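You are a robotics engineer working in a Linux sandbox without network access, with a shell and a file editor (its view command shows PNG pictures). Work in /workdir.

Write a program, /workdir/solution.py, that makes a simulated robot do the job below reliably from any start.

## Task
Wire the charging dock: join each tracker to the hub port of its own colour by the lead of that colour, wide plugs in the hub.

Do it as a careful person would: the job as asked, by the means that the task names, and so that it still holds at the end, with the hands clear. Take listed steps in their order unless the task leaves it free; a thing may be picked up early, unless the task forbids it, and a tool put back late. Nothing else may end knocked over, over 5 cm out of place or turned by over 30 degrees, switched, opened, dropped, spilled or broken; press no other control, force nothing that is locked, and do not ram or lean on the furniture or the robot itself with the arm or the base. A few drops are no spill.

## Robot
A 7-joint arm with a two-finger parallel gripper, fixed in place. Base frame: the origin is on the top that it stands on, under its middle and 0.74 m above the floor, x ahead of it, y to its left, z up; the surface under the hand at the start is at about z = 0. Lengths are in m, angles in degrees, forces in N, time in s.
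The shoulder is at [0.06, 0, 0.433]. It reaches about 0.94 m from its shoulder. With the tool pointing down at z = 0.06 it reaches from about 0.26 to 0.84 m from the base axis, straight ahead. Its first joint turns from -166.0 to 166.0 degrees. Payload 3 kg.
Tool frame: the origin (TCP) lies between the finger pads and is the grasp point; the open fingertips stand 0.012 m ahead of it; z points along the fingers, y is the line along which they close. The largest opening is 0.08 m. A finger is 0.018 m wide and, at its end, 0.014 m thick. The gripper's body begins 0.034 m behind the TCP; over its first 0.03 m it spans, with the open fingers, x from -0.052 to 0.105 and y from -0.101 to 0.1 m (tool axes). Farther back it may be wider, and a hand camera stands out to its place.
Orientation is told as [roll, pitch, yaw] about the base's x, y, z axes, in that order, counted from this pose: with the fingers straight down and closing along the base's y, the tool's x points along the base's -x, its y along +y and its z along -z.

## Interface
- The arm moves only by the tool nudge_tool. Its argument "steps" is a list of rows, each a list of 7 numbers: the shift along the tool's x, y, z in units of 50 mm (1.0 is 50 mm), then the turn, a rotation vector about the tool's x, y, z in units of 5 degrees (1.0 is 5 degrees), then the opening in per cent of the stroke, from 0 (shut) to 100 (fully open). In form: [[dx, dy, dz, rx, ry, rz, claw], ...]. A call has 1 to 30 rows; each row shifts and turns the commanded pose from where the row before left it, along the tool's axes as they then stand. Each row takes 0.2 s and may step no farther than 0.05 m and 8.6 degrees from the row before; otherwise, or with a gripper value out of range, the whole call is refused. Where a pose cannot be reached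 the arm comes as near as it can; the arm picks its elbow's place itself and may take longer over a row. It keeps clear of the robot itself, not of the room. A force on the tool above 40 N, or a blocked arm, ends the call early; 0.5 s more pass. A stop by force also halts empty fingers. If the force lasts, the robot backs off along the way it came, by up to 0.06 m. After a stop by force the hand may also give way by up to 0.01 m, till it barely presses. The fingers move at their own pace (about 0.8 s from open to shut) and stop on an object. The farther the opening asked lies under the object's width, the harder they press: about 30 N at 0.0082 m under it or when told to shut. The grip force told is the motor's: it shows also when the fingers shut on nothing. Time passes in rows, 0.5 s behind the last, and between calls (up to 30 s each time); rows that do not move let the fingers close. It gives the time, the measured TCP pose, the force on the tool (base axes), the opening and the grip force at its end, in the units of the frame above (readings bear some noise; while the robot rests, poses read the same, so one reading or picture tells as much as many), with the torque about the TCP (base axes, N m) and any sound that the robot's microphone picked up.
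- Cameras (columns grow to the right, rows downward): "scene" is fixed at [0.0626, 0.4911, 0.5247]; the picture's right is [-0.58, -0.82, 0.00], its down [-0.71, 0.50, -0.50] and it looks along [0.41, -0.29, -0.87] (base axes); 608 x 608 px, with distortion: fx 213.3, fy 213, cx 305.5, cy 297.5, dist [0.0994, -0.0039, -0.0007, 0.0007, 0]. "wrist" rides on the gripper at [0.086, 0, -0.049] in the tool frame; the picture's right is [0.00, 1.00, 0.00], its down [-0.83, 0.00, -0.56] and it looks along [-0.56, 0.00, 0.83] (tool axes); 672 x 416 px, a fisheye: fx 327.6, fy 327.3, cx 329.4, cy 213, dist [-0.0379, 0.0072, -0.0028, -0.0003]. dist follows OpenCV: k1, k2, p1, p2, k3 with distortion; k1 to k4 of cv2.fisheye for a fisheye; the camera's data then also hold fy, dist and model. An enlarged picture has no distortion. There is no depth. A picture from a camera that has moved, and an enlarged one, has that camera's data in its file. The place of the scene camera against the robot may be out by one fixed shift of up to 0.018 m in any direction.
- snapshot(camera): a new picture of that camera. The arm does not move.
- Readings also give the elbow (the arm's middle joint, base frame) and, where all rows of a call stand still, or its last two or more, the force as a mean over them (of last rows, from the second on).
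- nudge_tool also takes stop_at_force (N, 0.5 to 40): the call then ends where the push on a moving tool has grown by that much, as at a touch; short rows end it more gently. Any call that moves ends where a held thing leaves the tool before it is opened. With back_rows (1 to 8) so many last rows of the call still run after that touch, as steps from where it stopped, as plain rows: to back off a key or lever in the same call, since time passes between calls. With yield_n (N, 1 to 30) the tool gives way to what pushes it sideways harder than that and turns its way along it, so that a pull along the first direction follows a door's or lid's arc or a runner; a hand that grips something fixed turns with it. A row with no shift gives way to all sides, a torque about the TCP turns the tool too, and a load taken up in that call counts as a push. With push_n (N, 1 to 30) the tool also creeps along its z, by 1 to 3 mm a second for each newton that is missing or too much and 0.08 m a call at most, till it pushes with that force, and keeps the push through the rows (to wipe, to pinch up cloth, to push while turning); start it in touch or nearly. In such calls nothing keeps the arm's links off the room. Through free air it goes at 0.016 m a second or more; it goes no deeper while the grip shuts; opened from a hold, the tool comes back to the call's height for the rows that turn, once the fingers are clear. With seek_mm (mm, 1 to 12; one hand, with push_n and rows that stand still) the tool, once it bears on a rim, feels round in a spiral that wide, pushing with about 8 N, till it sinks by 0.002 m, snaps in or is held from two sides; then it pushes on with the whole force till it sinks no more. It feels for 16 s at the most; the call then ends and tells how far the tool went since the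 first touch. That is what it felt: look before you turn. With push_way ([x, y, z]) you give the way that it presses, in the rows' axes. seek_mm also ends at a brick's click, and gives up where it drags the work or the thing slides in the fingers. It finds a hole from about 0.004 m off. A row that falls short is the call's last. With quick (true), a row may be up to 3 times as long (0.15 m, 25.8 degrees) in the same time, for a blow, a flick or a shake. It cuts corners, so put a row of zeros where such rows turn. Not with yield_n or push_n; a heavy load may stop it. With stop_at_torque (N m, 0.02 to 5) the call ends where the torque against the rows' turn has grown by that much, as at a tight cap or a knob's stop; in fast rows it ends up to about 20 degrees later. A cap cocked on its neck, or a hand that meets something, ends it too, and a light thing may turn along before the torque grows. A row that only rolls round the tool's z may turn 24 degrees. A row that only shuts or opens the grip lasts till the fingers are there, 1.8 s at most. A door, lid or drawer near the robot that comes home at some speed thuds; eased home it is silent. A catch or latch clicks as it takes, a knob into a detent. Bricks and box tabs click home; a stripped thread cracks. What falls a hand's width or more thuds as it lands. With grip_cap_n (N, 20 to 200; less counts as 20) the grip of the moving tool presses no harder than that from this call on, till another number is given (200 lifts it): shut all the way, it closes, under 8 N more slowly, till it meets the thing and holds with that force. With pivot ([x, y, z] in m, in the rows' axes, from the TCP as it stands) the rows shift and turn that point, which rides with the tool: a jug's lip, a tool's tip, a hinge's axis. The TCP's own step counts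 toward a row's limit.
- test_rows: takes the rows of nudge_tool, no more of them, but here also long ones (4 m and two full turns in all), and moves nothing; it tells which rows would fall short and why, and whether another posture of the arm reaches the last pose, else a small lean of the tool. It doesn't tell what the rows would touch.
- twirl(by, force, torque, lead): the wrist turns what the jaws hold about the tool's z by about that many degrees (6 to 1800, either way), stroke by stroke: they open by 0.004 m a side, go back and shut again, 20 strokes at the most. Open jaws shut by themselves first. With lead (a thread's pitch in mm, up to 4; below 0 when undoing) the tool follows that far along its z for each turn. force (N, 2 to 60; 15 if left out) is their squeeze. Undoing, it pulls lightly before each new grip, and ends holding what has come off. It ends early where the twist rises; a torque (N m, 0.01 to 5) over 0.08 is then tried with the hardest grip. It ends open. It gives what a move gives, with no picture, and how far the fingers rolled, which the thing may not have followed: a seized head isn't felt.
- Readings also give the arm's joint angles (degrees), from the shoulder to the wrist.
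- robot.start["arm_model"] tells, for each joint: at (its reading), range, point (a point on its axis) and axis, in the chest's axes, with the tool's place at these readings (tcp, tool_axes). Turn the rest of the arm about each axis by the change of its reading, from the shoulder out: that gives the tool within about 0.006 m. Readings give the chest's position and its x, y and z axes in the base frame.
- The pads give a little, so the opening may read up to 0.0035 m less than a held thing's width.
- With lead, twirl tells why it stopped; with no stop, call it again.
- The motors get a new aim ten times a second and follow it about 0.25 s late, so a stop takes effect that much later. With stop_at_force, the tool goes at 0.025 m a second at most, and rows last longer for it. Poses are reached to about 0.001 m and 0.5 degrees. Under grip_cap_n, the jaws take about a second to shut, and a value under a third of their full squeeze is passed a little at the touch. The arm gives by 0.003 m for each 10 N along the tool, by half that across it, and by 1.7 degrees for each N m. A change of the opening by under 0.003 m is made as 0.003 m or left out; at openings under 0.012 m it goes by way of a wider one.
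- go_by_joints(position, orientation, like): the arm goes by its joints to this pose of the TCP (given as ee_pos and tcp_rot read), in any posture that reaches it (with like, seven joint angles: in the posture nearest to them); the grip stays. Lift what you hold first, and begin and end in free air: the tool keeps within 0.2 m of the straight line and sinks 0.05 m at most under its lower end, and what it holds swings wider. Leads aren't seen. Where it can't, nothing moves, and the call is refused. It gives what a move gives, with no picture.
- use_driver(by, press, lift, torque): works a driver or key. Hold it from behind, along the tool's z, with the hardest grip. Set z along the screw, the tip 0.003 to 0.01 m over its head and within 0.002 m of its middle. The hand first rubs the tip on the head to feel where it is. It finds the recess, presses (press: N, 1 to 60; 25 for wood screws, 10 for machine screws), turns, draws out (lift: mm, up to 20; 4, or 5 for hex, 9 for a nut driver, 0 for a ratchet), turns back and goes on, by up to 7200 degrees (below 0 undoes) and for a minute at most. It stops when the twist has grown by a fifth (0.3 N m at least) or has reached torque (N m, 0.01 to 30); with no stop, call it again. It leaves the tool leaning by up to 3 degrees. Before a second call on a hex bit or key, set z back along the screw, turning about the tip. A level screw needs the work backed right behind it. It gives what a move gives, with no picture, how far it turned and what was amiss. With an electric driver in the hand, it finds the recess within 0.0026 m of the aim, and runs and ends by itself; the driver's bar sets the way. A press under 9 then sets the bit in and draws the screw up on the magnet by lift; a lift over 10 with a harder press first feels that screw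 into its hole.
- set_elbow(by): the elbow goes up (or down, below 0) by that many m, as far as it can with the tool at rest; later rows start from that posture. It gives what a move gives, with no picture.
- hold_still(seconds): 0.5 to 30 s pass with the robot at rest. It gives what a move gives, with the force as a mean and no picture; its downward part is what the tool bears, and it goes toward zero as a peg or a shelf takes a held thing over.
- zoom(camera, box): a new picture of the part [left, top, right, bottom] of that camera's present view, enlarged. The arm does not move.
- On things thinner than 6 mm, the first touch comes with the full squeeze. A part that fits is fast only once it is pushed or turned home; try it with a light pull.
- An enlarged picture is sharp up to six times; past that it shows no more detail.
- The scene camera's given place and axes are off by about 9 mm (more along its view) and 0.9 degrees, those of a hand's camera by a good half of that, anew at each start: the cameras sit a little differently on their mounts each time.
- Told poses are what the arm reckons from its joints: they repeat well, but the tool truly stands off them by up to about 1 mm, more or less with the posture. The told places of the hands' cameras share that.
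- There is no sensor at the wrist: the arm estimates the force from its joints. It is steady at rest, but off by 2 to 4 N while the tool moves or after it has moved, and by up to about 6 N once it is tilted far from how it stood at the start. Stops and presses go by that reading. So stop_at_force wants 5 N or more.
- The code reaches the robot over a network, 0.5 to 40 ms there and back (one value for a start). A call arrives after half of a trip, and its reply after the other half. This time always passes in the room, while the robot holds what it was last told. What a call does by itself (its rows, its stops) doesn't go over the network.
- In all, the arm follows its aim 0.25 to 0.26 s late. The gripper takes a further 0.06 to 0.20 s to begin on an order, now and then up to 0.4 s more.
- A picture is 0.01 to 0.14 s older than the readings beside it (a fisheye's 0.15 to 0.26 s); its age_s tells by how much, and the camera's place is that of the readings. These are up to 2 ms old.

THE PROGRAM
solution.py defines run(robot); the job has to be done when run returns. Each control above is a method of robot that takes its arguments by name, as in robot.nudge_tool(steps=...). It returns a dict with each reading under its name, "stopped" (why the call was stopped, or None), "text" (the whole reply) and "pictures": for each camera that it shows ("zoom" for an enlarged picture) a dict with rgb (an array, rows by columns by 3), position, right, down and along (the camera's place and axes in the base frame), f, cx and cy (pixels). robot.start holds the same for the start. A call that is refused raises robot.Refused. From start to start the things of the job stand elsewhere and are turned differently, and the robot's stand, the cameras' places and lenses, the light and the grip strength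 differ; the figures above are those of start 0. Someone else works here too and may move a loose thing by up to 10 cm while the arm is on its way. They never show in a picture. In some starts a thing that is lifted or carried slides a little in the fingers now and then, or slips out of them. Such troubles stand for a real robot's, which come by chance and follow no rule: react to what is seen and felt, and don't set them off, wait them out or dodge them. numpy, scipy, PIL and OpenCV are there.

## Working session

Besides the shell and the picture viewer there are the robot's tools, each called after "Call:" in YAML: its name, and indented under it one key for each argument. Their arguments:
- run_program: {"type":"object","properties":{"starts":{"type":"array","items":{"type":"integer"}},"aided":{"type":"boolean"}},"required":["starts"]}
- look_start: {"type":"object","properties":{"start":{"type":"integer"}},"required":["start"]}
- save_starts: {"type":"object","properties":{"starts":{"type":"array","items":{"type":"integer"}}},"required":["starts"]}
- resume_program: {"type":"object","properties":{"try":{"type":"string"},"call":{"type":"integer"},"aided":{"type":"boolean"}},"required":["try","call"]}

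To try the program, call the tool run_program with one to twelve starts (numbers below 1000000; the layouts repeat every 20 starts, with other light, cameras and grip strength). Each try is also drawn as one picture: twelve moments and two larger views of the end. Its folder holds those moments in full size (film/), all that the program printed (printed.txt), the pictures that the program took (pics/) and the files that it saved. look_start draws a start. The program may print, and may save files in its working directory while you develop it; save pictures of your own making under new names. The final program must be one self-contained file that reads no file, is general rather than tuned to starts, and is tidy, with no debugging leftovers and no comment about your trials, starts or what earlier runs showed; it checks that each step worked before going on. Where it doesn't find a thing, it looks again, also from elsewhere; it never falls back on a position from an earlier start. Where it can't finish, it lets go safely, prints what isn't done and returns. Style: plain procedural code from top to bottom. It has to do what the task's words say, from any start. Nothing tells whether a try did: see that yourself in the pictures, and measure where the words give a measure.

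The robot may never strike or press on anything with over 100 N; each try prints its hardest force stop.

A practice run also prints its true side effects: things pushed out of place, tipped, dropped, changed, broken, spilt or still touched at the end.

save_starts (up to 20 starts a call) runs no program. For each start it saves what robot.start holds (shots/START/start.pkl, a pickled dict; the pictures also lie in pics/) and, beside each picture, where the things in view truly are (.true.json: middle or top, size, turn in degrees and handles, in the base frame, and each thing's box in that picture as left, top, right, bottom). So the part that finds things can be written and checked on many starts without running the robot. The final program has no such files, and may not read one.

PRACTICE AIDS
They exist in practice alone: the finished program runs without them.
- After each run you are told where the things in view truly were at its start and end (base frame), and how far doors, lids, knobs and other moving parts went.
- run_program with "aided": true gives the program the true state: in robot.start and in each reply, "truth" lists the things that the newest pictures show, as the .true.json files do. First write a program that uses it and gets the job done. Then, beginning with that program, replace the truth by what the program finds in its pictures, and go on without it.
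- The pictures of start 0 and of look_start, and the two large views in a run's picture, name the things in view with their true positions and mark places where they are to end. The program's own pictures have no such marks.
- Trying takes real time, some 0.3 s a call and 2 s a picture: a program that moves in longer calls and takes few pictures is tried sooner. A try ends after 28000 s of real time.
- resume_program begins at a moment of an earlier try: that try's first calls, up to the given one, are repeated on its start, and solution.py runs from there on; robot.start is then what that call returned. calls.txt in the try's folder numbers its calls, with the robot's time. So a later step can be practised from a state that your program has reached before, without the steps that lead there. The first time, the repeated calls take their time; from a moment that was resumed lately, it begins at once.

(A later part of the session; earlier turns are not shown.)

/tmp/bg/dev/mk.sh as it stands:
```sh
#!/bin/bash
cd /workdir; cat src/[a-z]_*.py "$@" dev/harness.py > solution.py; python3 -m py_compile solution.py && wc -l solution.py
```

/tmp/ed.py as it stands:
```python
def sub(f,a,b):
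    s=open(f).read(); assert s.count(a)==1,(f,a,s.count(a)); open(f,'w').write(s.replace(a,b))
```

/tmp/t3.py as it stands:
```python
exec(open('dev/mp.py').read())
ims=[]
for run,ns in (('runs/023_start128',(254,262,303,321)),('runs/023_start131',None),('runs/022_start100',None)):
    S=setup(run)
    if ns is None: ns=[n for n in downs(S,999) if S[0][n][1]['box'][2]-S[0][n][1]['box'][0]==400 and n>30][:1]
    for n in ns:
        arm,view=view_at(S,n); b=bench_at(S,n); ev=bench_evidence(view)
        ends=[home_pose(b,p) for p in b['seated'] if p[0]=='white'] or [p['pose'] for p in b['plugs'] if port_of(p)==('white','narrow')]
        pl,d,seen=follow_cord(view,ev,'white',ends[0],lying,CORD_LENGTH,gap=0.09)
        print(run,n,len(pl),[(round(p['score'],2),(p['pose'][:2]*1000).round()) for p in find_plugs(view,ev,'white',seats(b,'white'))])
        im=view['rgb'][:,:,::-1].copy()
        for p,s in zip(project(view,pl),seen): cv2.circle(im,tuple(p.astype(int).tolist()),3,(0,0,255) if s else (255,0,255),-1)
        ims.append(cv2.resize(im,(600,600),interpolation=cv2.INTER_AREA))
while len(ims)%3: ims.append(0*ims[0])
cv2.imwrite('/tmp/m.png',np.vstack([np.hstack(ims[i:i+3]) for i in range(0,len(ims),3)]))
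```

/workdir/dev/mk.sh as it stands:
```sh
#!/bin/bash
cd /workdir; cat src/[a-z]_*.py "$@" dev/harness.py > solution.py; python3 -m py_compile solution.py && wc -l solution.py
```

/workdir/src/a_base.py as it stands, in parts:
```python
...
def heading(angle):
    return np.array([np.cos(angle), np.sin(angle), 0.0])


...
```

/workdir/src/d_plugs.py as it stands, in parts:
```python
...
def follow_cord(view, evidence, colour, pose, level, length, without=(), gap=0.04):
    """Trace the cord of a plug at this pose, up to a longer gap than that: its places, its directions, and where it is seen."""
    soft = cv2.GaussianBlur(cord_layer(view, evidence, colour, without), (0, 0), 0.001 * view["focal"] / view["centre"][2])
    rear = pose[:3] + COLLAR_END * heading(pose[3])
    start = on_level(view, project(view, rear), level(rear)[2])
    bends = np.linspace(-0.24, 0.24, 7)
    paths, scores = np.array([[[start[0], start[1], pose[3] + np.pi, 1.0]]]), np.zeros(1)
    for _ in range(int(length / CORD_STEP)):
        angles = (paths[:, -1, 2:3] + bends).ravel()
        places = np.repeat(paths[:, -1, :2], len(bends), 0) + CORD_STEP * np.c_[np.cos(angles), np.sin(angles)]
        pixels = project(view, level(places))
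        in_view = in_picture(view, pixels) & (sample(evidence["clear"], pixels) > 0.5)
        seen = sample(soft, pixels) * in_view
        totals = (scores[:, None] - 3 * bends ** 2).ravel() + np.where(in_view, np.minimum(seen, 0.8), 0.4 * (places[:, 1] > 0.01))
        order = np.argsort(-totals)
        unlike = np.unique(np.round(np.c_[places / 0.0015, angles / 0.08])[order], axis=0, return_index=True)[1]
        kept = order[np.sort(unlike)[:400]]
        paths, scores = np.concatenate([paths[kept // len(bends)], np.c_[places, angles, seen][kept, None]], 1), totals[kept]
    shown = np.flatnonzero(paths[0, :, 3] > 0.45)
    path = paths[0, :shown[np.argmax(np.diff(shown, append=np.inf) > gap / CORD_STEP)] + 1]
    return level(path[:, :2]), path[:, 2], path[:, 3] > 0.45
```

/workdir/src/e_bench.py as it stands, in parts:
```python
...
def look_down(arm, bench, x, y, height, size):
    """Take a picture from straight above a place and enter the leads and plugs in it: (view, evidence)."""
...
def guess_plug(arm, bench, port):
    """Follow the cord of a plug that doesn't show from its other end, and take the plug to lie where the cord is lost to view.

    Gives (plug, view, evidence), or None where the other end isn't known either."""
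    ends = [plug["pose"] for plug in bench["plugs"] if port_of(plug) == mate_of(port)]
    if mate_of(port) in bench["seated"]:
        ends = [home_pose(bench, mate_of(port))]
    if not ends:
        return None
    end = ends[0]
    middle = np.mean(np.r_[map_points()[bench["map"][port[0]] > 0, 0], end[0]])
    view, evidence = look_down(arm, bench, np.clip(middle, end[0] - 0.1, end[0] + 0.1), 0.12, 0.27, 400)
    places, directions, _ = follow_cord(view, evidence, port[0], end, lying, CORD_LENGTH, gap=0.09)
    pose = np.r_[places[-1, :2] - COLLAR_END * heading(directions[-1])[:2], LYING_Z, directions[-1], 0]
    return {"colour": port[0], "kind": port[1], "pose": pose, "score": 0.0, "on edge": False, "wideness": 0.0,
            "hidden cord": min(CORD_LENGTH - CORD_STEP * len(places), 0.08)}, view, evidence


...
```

View /tmp/m.png

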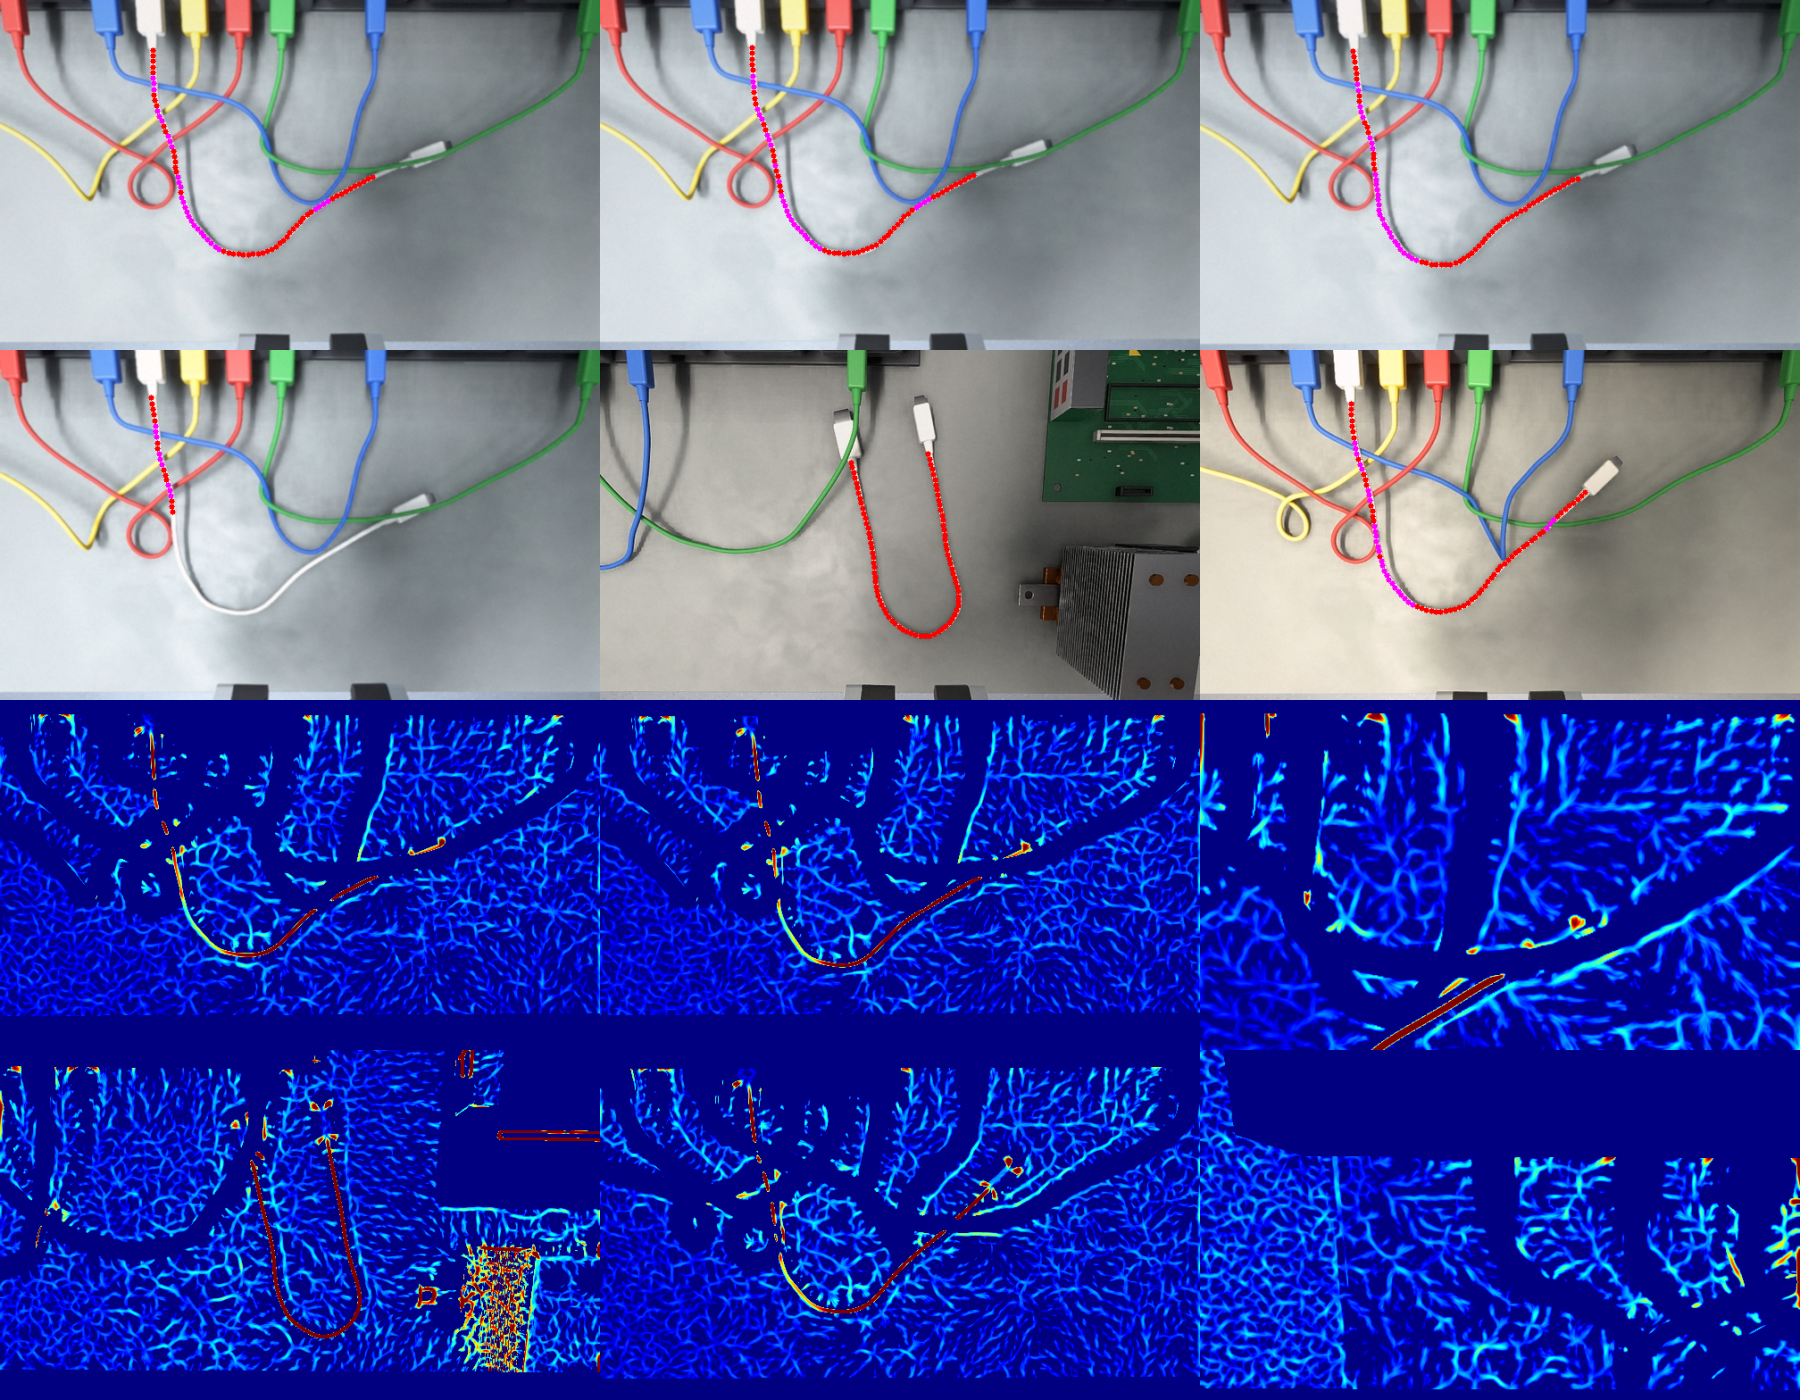

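```bash
cd /workdir; python3 - <<'EOF'
import sys; sys.path.insert(0,'/tmp')
from ed import sub
sub('src/d_plugs.py','np.minimum(seen, 0.8)','np.minimum(1.5 * seen, 0.8)')
sub('src/e_bench.py','''    view, evidence = look_down(arm, bench, np.clip(middle, end[0] - 0.1, end[0] + 0.1), 0.12, 0.27, 400)
''','''    x, y, _ = (np.clip(middle, end[0] - 0.1, end[0] + 0.1), 0.12, 0) + 0.025 * heading(2.0 * bench["tries"][port])
    view, evidence = look_down(arm, bench, x, y, 0.27, 400)
''')
EOF
python3 /tmp/t3.py; python3 dev/rp.py runs/023_start128 234 323 333 350 runs/023_start122 156 330
```

```text
runs/023_start128 254 78 []
runs/023_start128 262 79 []
runs/023_start128 303 82 [(0.57, array([-156.,  107.]))]
runs/023_start128 321 22 [(0.58, array([-156.,  106.]))]
runs/023_start131 190 85 [(0.67, array([-251.,   52.])), (0.84, array([-310.,   40.])), (0.84, array([-310.,   40.]))]
runs/022_start100 256 86 [(0.83, array([-147.,   81.])), (0.83, array([-147.,   81.]))]
234 white narrow grip cord at -148 tilt 7 turn -22 roll 0 open 12 run-in 0 out [70.  8.] price 5.59 refused 0
323 white narrow grip cord at -80 tilt 7 turn 9 roll 0 open 12 run-in 0 out [60. 36.] price 4.57 refused 0
333 white narrow grip cord at -80 tilt 7 turn 4 roll 0 open 12 run-in 0 out [60. 36.] price 4.57 refused 0
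350 white narrow grip cord at -16 tilt 7 turn 0 roll 0 open 12 run-in 0 out [58. 17.] price 4.75 refused 0
156 white wide grip cord at -84 tilt 7 turn 32 roll 0 open 12 run-in 0 out [-13.  69.] price 4.63 refused 0
330 blue narrow grip rolling at -1 tilt 2 turn 0 roll 16 open 13 run-in 0 out [0. 0.] price 0.50 refused 0
```

View /tmp/m.png

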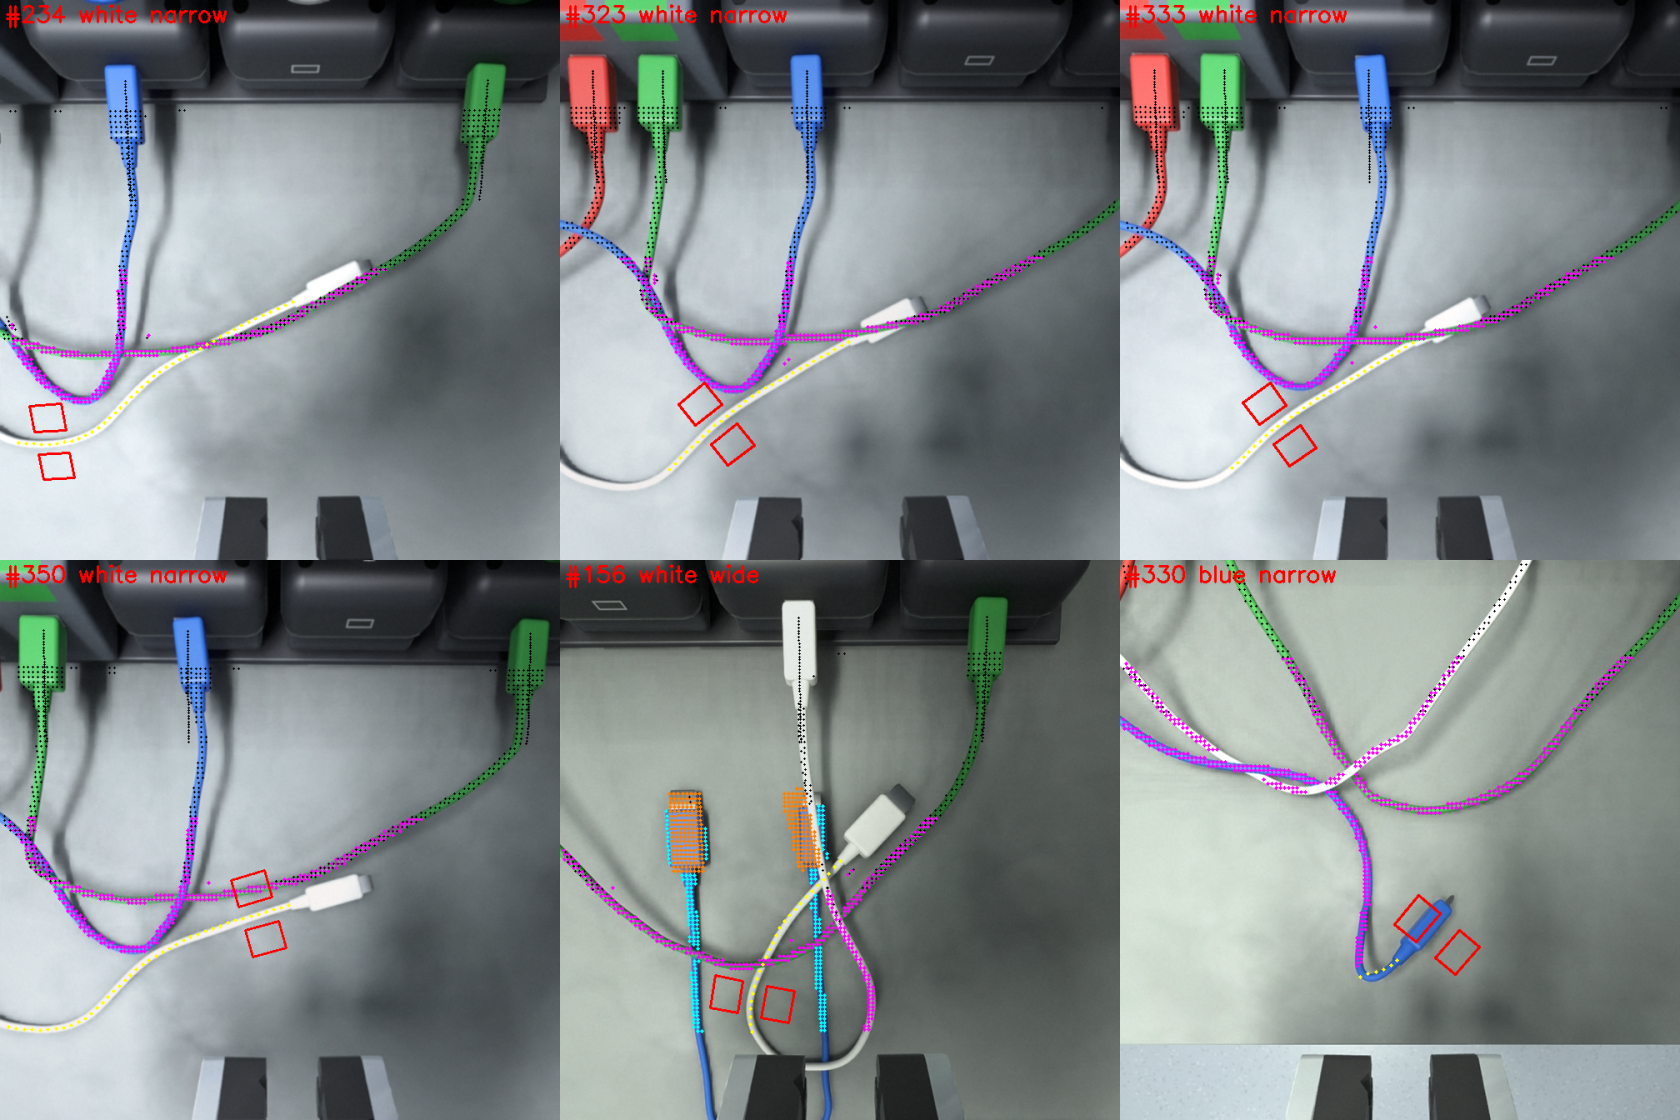

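```bash
cd /workdir; sed -i 's/CORD_LENGTH, gap=0.09)/CORD_LENGTH, gap=0.15)/' src/e_bench.py; python3 /tmp/t3.py; dev/mk.sh; (STIFF=0.1 LIMIT=700 dev/ord.sh a24 '' 2 & STIFF=0.1 LIMIT=700 dev/ord.sh b24 '' 8; wait); tail -3 /tmp/a24.log /tmp/b24.log | cut -c1-300
```

```text
runs/023_start128 254 78 []
runs/023_start128 262 79 []
runs/023_start128 303 82 [(0.57, array([-156.,  107.]))]
runs/023_start128 321 22 [(0.58, array([-156.,  106.]))]
runs/023_start131 190 85 [(0.67, array([-251.,   52.])), (0.84, array([-310.,   40.])), (0.84, array([-310.,   40.]))]
runs/022_start100 256 86 [(0.83, array([-147.,   81.])), (0.83, array([-147.,   81.]))]
1638 solution.py
Still running in the background as job /tmp/bash_jobs.1000/0d165e6f4941 (pid 11546).
```

```bash
cd /workdir; cut -c1-200 /tmp/a24.log | grep -v "^  #" | tail -20;  cut -c1-200 /tmp/b24.log | grep -v "^  #" | tail
```

```text
2 OK   ops 14 pops 1 t 338 hard 44 cpu 395
```

```bash
cd /workdir; cp -r src dev/src_024; dev/mk.sh
```

```text
1638 solution.py
```

Call:
run_program:
  starts: [142,148,156,154,158,149,140,157,155,145]
  aided: true

```text
start 142: the program ran to its end; ended at 369 s after 235 calls; force stops 0; side effects: none; picture: runs/024_start142/film.png
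truly, at the start (base frame, m): red lead middle [0.381, 0.537, 0.0]; wide red plug middle [0.411, 0.438, 0.005], turned -180.0 degrees; narrow red plug middle [0.351, 0.439, 0.005], turned -180.0 degrees; yellow lead middle [0.427, 0.41, 0.004]; wide yellow plug middle [0.441, 0.309, 0.005], turned 171.0 degrees; narrow yellow plug middle [0.382, 0.319, 0.005], turned 171.0 degrees; green lead middle [0.283, 0.427, 0.002]; wide green plug middle [0.25, 0.329, 0.005], turned 145.0 degrees; narrow green plug middle [0.202, 0.364, 0.005], turned 145.0 degrees; blue lead middle [0.11, 0.455, 0.002]; wide blue plug middle [0.143, 0.356, 0.005], turned -179.0 degrees; narrow blue plug middle [0.083, 0.356, 0.005], turned -179.0 degrees; white lead middle [0.012, 0.473, 0.002]; wide white plug middle [0.046, 0.375, 0.005], turned -178.0 degrees; narrow white plug middle [-0.014, 0.374, 0.005], turned -178.0 degrees
truly, at the end (base frame, m): red lead middle [0.351, 0.332, 0.022]; wide red plug middle [0.246, 0.285, 0.034], turned 180.0 degrees; narrow red plug middle [0.392, 0.286, 0.033], turned -179.0 degrees; yellow lead middle [0.373, 0.358, 0.024]; wide yellow plug middle [0.275, 0.285, 0.033], turned 179.0 degrees; narrow yellow plug middle [0.464, 0.286, 0.033], turned -178.0 degrees; green lead middle [0.119, 0.369, 0.016]; wide green plug middle [0.217, 0.285, 0.034], turned -178.0 degrees; narrow green plug middle [0.013, 0.286, 0.034], turned 179.0 degrees; blue lead middle [0.24, 0.373, 0.019]; wide blue plug middle [0.333, 0.285, 0.034], turned -179.0 degrees; narrow blue plug middle [0.157, 0.286, 0.034], turned 179.0 degrees; white lead middle [0.195, 0.367, 0.022]; wide white plug middle [0.304, 0.285, 0.034], turned -179.0 degrees; narrow white plug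 middle [0.085, 0.286, 0.034], turned 180.0 degrees; cooler middle [-0.158, 0.443, 0.053], turned 180.0 degrees
All five leads are plugged in.
real s 1519 cpu 69.5

start 148: the program ran to its end; ended at 496 s after 333 calls; force stops 2, the hardest at 40 N; side effects: none; picture: runs/024_start148/film.png
truly, at the start (base frame, m): red lead middle [0.373, 0.466, 0.002]; wide red plug middle [0.419, 0.372, 0.005], turned -170.0 degrees; narrow red plug middle [0.36, 0.364, 0.005], turned -170.0 degrees; yellow lead middle [0.275, 0.439, 0.002]; wide yellow plug middle [0.297, 0.337, 0.005], turned 176.0 degrees; narrow yellow plug middle [0.238, 0.343, 0.005], turned 176.0 degrees; green lead middle [0.333, 0.357, 0.007]; wide green plug middle [0.372, 0.262, 0.005], turned -177.0 degrees; narrow green plug middle [0.312, 0.26, 0.005], turned -177.0 degrees; blue lead middle [0.155, 0.432, 0.002]; wide blue plug middle [0.155, 0.328, 0.005], turned 163.0 degrees; narrow blue plug middle [0.098, 0.347, 0.005], turned 163.0 degrees; white lead middle [-0.017, 0.366, 0.002]; wide white plug middle [0.047, 0.284, 0.005], turned -159.0 degrees; narrow white plug middle [-0.01, 0.264, 0.005], turned -159.0 degrees; cooler middle [-0.159, 0.393, 0.053], turned -180.0 degrees
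truly, at the end (base frame, m): red lead middle [0.321, 0.31, 0.02]; wide red plug middle [0.246, 0.235, 0.034], turned 180.0 degrees; narrow red plug middle [0.393, 0.236, 0.034], turned -179.0 degrees; yellow lead middle [0.366, 0.308, 0.024]; wide yellow plug middle [0.275, 0.235, 0.034], turned 180.0 degrees; narrow yellow plug middle [0.463, 0.236, 0.034], turned -174.0 degrees; green lead middle [0.136, 0.309, 0.021]; wide green plug middle [0.218, 0.235, 0.033], turned 179.0 degrees; narrow green plug middle [0.013, 0.236, 0.034], turned 180.0 degrees; blue lead middle [0.222, 0.309, 0.021]; wide blue plug middle [0.332, 0.235, 0.033], turned -176.0 degrees; narrow blue plug middle [0.157, 0.236, 0.034], turned -178.0 degrees; white lead middle [0.195, 0.317, 0.022]; wide white plug middle [0.304, 0.235, 0.034], turned -180.0 degrees; narrow white plug middle [0.086, 0.236, 0.034], turned 179.0 degrees; cooler middle [-0.159, 0.393, 0.053], turned -180.0 degrees
All five leads are plugged in.
real s 1925 cpu 105.3

start 156: the program ran to its end; ended at 1025 s after 608 calls; force stops 4, the hardest at 45 N; side effects: none; picture: runs/024_start156/film.png
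truly, at the start (base frame, m): red lead middle [0.571, 0.475, 0.002]; wide red plug middle [0.604, 0.376, 0.005], turned -179.0 degrees; narrow red plug middle [0.544, 0.376, 0.005], turned -179.0 degrees; yellow lead middle [0.498, 0.401, 0.002]; wide yellow plug middle [0.51, 0.298, 0.005], turned 170.0 degrees; narrow yellow plug middle [0.451, 0.31, 0.005], turned 170.0 degrees; green lead middle [0.354, 0.394, 0.002]; wide green plug middle [0.381, 0.294, 0.005], turned 179.0 degrees; narrow green plug middle [0.321, 0.296, 0.005], turned 179.0 degrees; blue lead middle [0.276, 0.395, 0.002]; wide blue plug middle [0.285, 0.292, 0.005], turned 168.0 degrees; narrow blue plug middle [0.227, 0.305, 0.005], turned 168.0 degrees; white lead middle [0.046, 0.445, 0.002]; wide white plug middle [0.11, 0.363, 0.005], turned -159.0 degrees; narrow white plug middle [0.054, 0.342, 0.005], turned -159.0 degrees
truly, at the end (base frame, m): red lead middle [0.409, 0.359, 0.03]; wide red plug middle [0.346, 0.285, 0.034], turned 180.0 degrees; narrow red plug middle [0.492, 0.286, 0.034], turned -175.0 degrees; yellow lead middle [0.469, 0.353, 0.019]; wide yellow plug middle [0.375, 0.285, 0.034], turned 180.0 degrees; narrow yellow plug middle [0.564, 0.286, 0.034], turned -177.0 degrees; green lead middle [0.219, 0.37, 0.016]; wide green plug middle [0.316, 0.285, 0.034], turned -178.0 degrees; narrow green plug middle [0.114, 0.286, 0.034], turned 177.0 degrees; blue lead middle [0.251, 0.415, 0.01]; wide blue plug middle [0.357, 0.415, 0.009], turned -67.0 degrees; narrow blue plug middle [0.255, 0.286, 0.034], turned -174.0 degrees; white lead middle [0.343, 0.405, 0.018]; wide white plug middle [0.404, 0.285, 0.034], turned -179.0 degrees; narrow white plug middle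 [0.262, 0.345, 0.005], turned -173.0 degrees; cooler middle [-0.059, 0.443, 0.053], turned 180.0 degrees
Not done: these plugs are not in their ports: wide blue, narrow white
real s 4614 cpu 219.7

start 154: the program ran to its end; ended at 419 s after 266 calls; force stops 0; side effects: none; picture: runs/024_start154/film.png
truly, at the start (base frame, m): red lead middle [0.543, 0.496, 0.003]; wide red plug middle [0.57, 0.395, 0.005], turned 178.0 degrees; narrow red plug middle [0.51, 0.399, 0.005], turned 178.0 degrees; yellow lead middle [0.508, 0.408, 0.002]; wide yellow plug middle [0.529, 0.306, 0.005], turned 175.0 degrees; narrow yellow plug middle [0.469, 0.313, 0.005], turned 175.0 degrees; green lead middle [0.336, 0.452, 0.002]; wide green plug middle [0.366, 0.352, 0.005], turned 180.0 degrees; narrow green plug middle [0.306, 0.353, 0.005], turned 180.0 degrees; blue lead middle [0.26, 0.431, 0.002]; wide blue plug middle [0.27, 0.327, 0.005], turned 169.0 degrees; narrow blue plug middle [0.212, 0.34, 0.005], turned 169.0 degrees; white lead middle [0.046, 0.461, 0.002]; wide white plug middle [0.128, 0.398, 0.005], turned -144.0 degrees; narrow white plug middle [0.079, 0.364, 0.005], turned -144.0 degrees; cooler middle [-0.058, 0.443, 0.053], turned 180.0 degrees
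truly, at the end (base frame, m): red lead middle [0.451, 0.327, 0.022]; wide red plug middle [0.346, 0.284, 0.034], turned 180.0 degrees; narrow red plug middle [0.492, 0.286, 0.034], turned -176.0 degrees; yellow lead middle [0.47, 0.358, 0.022]; wide yellow plug middle [0.375, 0.285, 0.034], turned 180.0 degrees; narrow yellow plug middle [0.564, 0.286, 0.034], turned -177.0 degrees; green lead middle [0.22, 0.369, 0.017]; wide green plug middle [0.317, 0.284, 0.034], turned -180.0 degrees; narrow green plug middle [0.114, 0.286, 0.034], turned 178.0 degrees; blue lead middle [0.334, 0.37, 0.02]; wide blue plug middle [0.433, 0.284, 0.034], turned -180.0 degrees; narrow blue plug middle [0.257, 0.286, 0.034], turned 180.0 degrees; white lead middle [0.3, 0.364, 0.017]; wide white plug middle [0.404, 0.284, 0.034], turned -180.0 degrees; narrow white plug middle [0.185, 0.286, 0.033], turned -179.0 degrees; cooler middle [-0.058, 0.443, 0.053], turned 180.0 degrees
All five leads are plugged in.
real s 1725 cpu 79.1

start 158: the program ran to its end; ended at 311 s after 198 calls; force stops 0; side effects: none; picture: runs/024_start158/film.png
truly, at the start (base frame, m): red lead middle [0.468, 0.53, 0.001]; wide red plug middle [0.504, 0.432, 0.005], turned -177.0 degrees; narrow red plug middle [0.444, 0.431, 0.005], turned -177.0 degrees; yellow lead middle [0.518, 0.409, 0.004]; wide yellow plug middle [0.5, 0.308, 0.005], turned 152.0 degrees; narrow yellow plug middle [0.448, 0.336, 0.005], turned 152.0 degrees; green lead middle [0.299, 0.459, 0.002]; wide green plug middle [0.367, 0.38, 0.005], turned -155.0 degrees; narrow green plug middle [0.312, 0.358, 0.005], turned -157.0 degrees; blue lead middle [0.226, 0.482, 0.003]; wide blue plug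 middle [0.253, 0.38, 0.005], turned -179.0 degrees; narrow blue plug middle [0.207, 0.387, 0.005], turned -176.0 degrees; white lead middle [0.138, 0.481, 0.002]; wide white plug middle [0.148, 0.376, 0.005], turned 174.0 degrees; narrow white plug middle [0.091, 0.392, 0.005], turned 166.0 degrees
truly, at the end (base frame, m): red lead middle [0.418, 0.363, 0.017]; wide red plug middle [0.346, 0.284, 0.034], turned 180.0 degrees; narrow red plug middle [0.492, 0.287, 0.033], turned -177.0 degrees; yellow lead middle [0.472, 0.35, 0.02]; wide yellow plug middle [0.375, 0.285, 0.034], turned 179.0 degrees; narrow yellow plug middle [0.564, 0.286, 0.034], turned -176.0 degrees; green lead middle [0.223, 0.37, 0.017]; wide green plug middle [0.317, 0.285, 0.033], turned -179.0 degrees; narrow green plug middle [0.114, 0.287, 0.033], turned 177.0 degrees; blue lead middle [0.337, 0.373, 0.018]; wide blue plug middle [0.433, 0.285, 0.033], turned -179.0 degrees; narrow blue plug middle [0.257, 0.287, 0.033], turned 180.0 degrees; white lead middle [0.296, 0.367, 0.021]; wide white plug middle [0.404, 0.284, 0.034], turned -180.0 degrees; narrow white plug middle [0.185, 0.286, 0.033], turned -180.0 degrees; cooler middle [-0.058, 0.443, 0.053], turned 180.0 degrees
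All five leads are plugged in.
real s 1299 cpu 64.2

start 149: the program ran to its end; ended at 352 s after 228 calls; force stops 1, the hardest at 40 N; side effects: none; picture: runs/024_start149/film.png
truly, at the start (base frame, m): red lead middle [0.472, 0.412, 0.002]; wide red plug middle [0.493, 0.309, 0.005], turned 175.0 degrees; narrow red plug middle [0.433, 0.316, 0.005], turned 175.0 degrees; yellow lead middle [0.378, 0.413, 0.002]; wide yellow plug middle [0.389, 0.309, 0.005], turned 169.0 degrees; narrow yellow plug middle [0.33, 0.322, 0.005], turned 169.0 degrees; green lead middle [0.236, 0.419, 0.003]; wide green plug middle [0.28, 0.328, 0.005], turned -174.0 degrees; narrow green plug middle [0.226, 0.314, 0.005], turned -172.0 degrees; blue lead middle [0.224, 0.353, 0.002]; wide blue plug middle [0.212, 0.248, 0.005], turned 154.0 degrees; narrow blue plug middle [0.158, 0.277, 0.005], turned 160.0 degrees; white lead middle [-0.046, 0.357, 0.002]; wide white plug middle [0.034, 0.29, 0.005], turned -147.0 degrees; narrow white plug middle [-0.017, 0.258, 0.005], turned -147.0 degrees
truly, at the end (base frame, m): red lead middle [0.32, 0.313, 0.019]; wide red plug middle [0.246, 0.234, 0.034], turned 180.0 degrees; narrow red plug middle [0.392, 0.236, 0.033], turned -178.0 degrees; yellow lead middle [0.369, 0.302, 0.019]; wide yellow plug middle [0.275, 0.235, 0.034], turned -179.0 degrees; narrow yellow plug middle [0.464, 0.236, 0.033], turned -178.0 degrees; green lead middle [0.116, 0.321, 0.018]; wide green plug middle [0.216, 0.235, 0.034], turned -176.0 degrees; narrow green plug middle [0.014, 0.236, 0.034], turned 177.0 degrees; blue lead middle [0.249, 0.324, 0.016]; wide blue plug middle [0.333, 0.235, 0.033],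 turned -179.0 degrees; narrow blue plug middle [0.158, 0.236, 0.033], turned 178.0 degrees; white lead middle [0.195, 0.316, 0.02]; wide white plug middle [0.304, 0.235, 0.034], turned -179.0 degrees; narrow white plug middle [0.085, 0.236, 0.034], turned 179.0 degrees; cooler middle [-0.158, 0.393, 0.053], turned 180.0 degrees
All five leads are plugged in.
real s 1443 cpu 74.9

start 140: the program ran to its end; ended at 379 s after 242 calls; force stops 0; side effects: none; picture: runs/024_start140/film.png
truly, at the start (base frame, m): red lead middle [0.527, 0.468, 0.002]; wide red plug middle [0.518, 0.364, 0.005], turned 158.0 degrees; narrow red plug middle [0.463, 0.388, 0.005], turned 158.0 degrees; yellow lead middle [0.43, 0.399, 0.002]; wide yellow plug middle [0.417, 0.294, 0.005], turned 153.0 degrees; narrow yellow plug middle [0.364, 0.322, 0.005], turned 153.0 degrees; green lead middle [0.208, 0.436, 0.002]; wide green plug middle [0.264, 0.346, 0.005], turned -163.0 degrees; narrow green plug middle [0.205, 0.336, 0.005], turned -166.0 degrees; blue lead middle [0.127, 0.479, 0.002]; wide blue plug middle [0.142, 0.379, 0.005], turned 173.0 degrees; narrow blue plug middle [0.095, 0.383, 0.005], turned 172.0 degrees; white lead middle [0.001, 0.424, 0.002]; wide white plug middle [0.04, 0.328, 0.005], turned -175.0 degrees; narrow white plug middle [-0.02, 0.324, 0.005], turned -175.0 degrees
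truly, at the end (base frame, m): red lead middle [0.319, 0.363, 0.02]; wide red plug middle [0.246, 0.284, 0.034], turned 180.0 degrees; narrow red plug middle [0.392, 0.286, 0.034], turned -177.0 degrees; yellow lead middle [0.37, 0.353, 0.018]; wide yellow plug middle [0.275, 0.285, 0.034], turned 179.0 degrees; narrow yellow plug middle [0.464, 0.286, 0.034], turned -178.0 degrees; green lead middle [0.136, 0.364, 0.019]; wide green plug middle [0.217, 0.285, 0.034], turned 179.0 degrees; narrow green plug middle [0.015, 0.286, 0.034], turned 175.0 degrees; blue lead middle [0.222, 0.359, 0.021]; wide blue plug middle [0.332, 0.285, 0.034], turned -177.0 degrees; narrow blue plug middle [0.157, 0.286, 0.033], turned -179.0 degrees; white lead middle [0.197, 0.365, 0.02]; wide white plug middle [0.304, 0.285, 0.035], turned -179.0 degrees; narrow white plug middle [0.085, 0.286, 0.034], turned -180.0 degrees; cooler middle [-0.158, 0.443, 0.053], turned 180.0 degrees
All five leads are plugged in.
real s 1673 cpu 73.2

start 157: the program ran to its end; ended at 503 s after 308 calls; force stops 0; side effects: none; picture: runs/024_start157/film.png
truly, at the start (base frame, m): red lead middle [0.522, 0.473, 0.003]; wide red plug middle [0.595, 0.4, 0.005], turned -151.0 degrees; narrow red plug middle [0.542, 0.371, 0.005], turned -153.0 degrees; yellow lead middle [0.486, 0.473, 0.003]; wide yellow plug middle [0.489, 0.362, 0.005], turned 172.0 degrees; narrow yellow plug middle [0.436, 0.391, 0.005], turned 170.0 degrees; green lead middle [0.328, 0.407, 0.002]; wide green plug middle [0.375, 0.314, 0.005], turned -170.0 degrees; narrow green plug middle [0.316, 0.305, 0.005], turned -170.0 degrees; blue lead middle [0.238, 0.43, 0.002]; wide blue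 plug middle [0.268, 0.33, 0.005], turned 180.0 degrees; narrow blue plug middle [0.208, 0.332, 0.005], turned 180.0 degrees; white lead middle [0.141, 0.42, 0.002]; wide white plug middle [0.136, 0.316, 0.005], turned 161.0 degrees; narrow white plug middle [0.08, 0.337, 0.005], turned 161.0 degrees
truly, at the end (base frame, m): red lead middle [0.43, 0.367, 0.024]; wide red plug middle [0.346, 0.284, 0.034], turned 180.0 degrees; narrow red plug middle [0.493, 0.286, 0.034], turned -180.0 degrees; yellow lead middle [0.465, 0.344, 0.018]; wide yellow plug middle [0.375, 0.284, 0.034], turned 180.0 degrees; narrow yellow plug middle [0.564, 0.286, 0.034], turned -178.0 degrees; green lead middle [0.222, 0.369, 0.013]; wide green plug middle [0.316, 0.285, 0.034], turned -178.0 degrees; narrow green plug middle [0.115, 0.287, 0.033], turned 175.0 degrees; blue lead middle [0.341, 0.373, 0.016]; wide blue plug middle [0.433, 0.285, 0.034], turned -179.0 degrees; narrow blue plug middle [0.257, 0.286, 0.034], turned 180.0 degrees; white lead middle [0.297, 0.367, 0.021]; wide white plug middle [0.404, 0.284, 0.034], turned -180.0 degrees; narrow white plug middle [0.186, 0.286, 0.033], turned 178.0 degrees; cooler middle [-0.058, 0.443, 0.053], turned 180.0 degrees
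All five leads are plugged in.
real s 2081 cpu 98.0

start 155: the program ran to its end; ended at 328 s after 216 calls; force stops 0; side effects: none; picture: runs/024_start155/film.png
truly, at the start (base frame, m): red lead middle [0.517, 0.436, 0.002]; wide red plug middle [0.568, 0.345, 0.005], turned -167.0 degrees; narrow red plug middle [0.509, 0.333, 0.005], turned -167.0 degrees; yellow lead middle [0.411, 0.396, 0.002]; wide yellow plug middle [0.465, 0.307, 0.005], turned -164.0 degrees; narrow yellow plug middle [0.407, 0.292, 0.005], turned -166.0 degrees; green lead middle [0.331, 0.413, 0.002]; wide green plug middle [0.344, 0.309, 0.005], turned 167.0 degrees; narrow green plug middle [0.285, 0.322, 0.005], turned 169.0 degrees; blue lead middle [0.193, 0.42, 0.002]; wide blue plug middle [0.233, 0.324, 0.005], turned -175.0 degrees; narrow blue plug middle [0.173, 0.319, 0.005], turned -175.0 degrees; white lead middle [0.116, 0.479, 0.002]; wide white plug middle [0.1, 0.376, 0.005], turned 154.0 degrees; narrow white plug middle [0.046, 0.403, 0.005], turned 154.0 degrees; cooler middle [-0.108, 0.443, 0.053], turned 180.0 degrees
truly, at the end (base frame, m): red lead middle [0.371, 0.363, 0.019]; wide red plug middle [0.296, 0.284, 0.034], turned 180.0 degrees; narrow red plug middle [0.443, 0.286, 0.034], turned -180.0 degrees; yellow lead middle [0.42, 0.353, 0.018]; wide yellow plug middle [0.325, 0.285, 0.034], turned 179.0 degrees; narrow yellow plug middle [0.514, 0.286, 0.033], turned -178.0 degrees; green lead middle [0.169, 0.369, 0.017]; wide green plug middle [0.267, 0.285, 0.034], turned -179.0 degrees; narrow green plug middle [0.064, 0.286, 0.034], turned 178.0 degrees; blue lead middle [0.292, 0.374, 0.016]; wide blue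 plug middle [0.383, 0.285, 0.033], turned -179.0 degrees; narrow blue plug middle [0.208, 0.286, 0.033], turned 178.0 degrees; white lead middle [0.245, 0.367, 0.021]; wide white plug middle [0.354, 0.285, 0.033], turned -179.0 degrees; narrow white plug middle [0.135, 0.286, 0.033], turned -179.0 degrees; cooler middle [-0.108, 0.443, 0.053], turned 180.0 degrees
All five leads are plugged in.
real s 1343 cpu 71.1

start 145: the program ran to its end; ended at 484 s after 297 calls; force stops 1, the hardest at 43 N; side effects: none; picture: runs/024_start145/film.png
truly, at the start (base frame, m): red lead middle [0.553, 0.426, 0.003]; wide red plug middle [0.588, 0.329, 0.005], turned -176.0 degrees; narrow red plug middle [0.528, 0.326, 0.005], turned -179.0 degrees; yellow lead middle [0.494, 0.473, 0.002]; wide yellow plug middle [0.458, 0.375, 0.005], turned 149.0 degrees; narrow yellow plug middle [0.412, 0.412, 0.005], turned 142.0 degrees; green lead middle [0.326, 0.443, 0.002]; wide green plug middle [0.357, 0.343, 0.005], turned -180.0 degrees; narrow green plug middle [0.297, 0.344, 0.005], turned -180.0 degrees; blue lead middle [0.196, 0.424, 0.002]; wide blue plug middle [0.239, 0.329, 0.005], turned -173.0 degrees; narrow blue plug middle [0.179, 0.323, 0.005], turned -173.0 degrees; white lead middle [0.056, 0.439, 0.002]; wide white plug middle [0.129, 0.365, 0.005], turned -152.0 degrees; narrow white plug middle [0.076, 0.338, 0.005], turned -152.0 degrees
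truly, at the end (base frame, m): red lead middle [0.418, 0.36, 0.021]; wide red plug middle [0.346, 0.284, 0.034], turned -180.0 degrees; narrow red plug middle [0.492, 0.286, 0.034], turned -177.0 degrees; yellow lead middle [0.466, 0.369, 0.024]; wide yellow plug middle [0.375, 0.285, 0.034], turned 0.0 degrees; narrow yellow plug middle [0.565, 0.286, 0.034], turned -179.0 degrees; green lead middle [0.217, 0.37, 0.018]; wide green plug middle [0.317, 0.285, 0.034], turned -179.0 degrees; narrow green plug middle [0.114, 0.286, 0.034], turned 177.0 degrees; blue lead middle [0.342, 0.374, 0.017]; wide blue plug middle [0.433, 0.285, 0.034], turned -179.0 degrees; narrow blue plug middle [0.257, 0.286, 0.034], turned 179.0 degrees; white lead middle [0.296, 0.366, 0.022]; wide white plug middle [0.404, 0.284, 0.034], turned -180.0 degrees; narrow white plug middle [0.185, 0.286, 0.034], turned 180.0 degrees; cooler middle [-0.058, 0.443, 0.053], turned 180.0 degrees
All five leads are plugged in.
real s 2054 cpu 89.3
```

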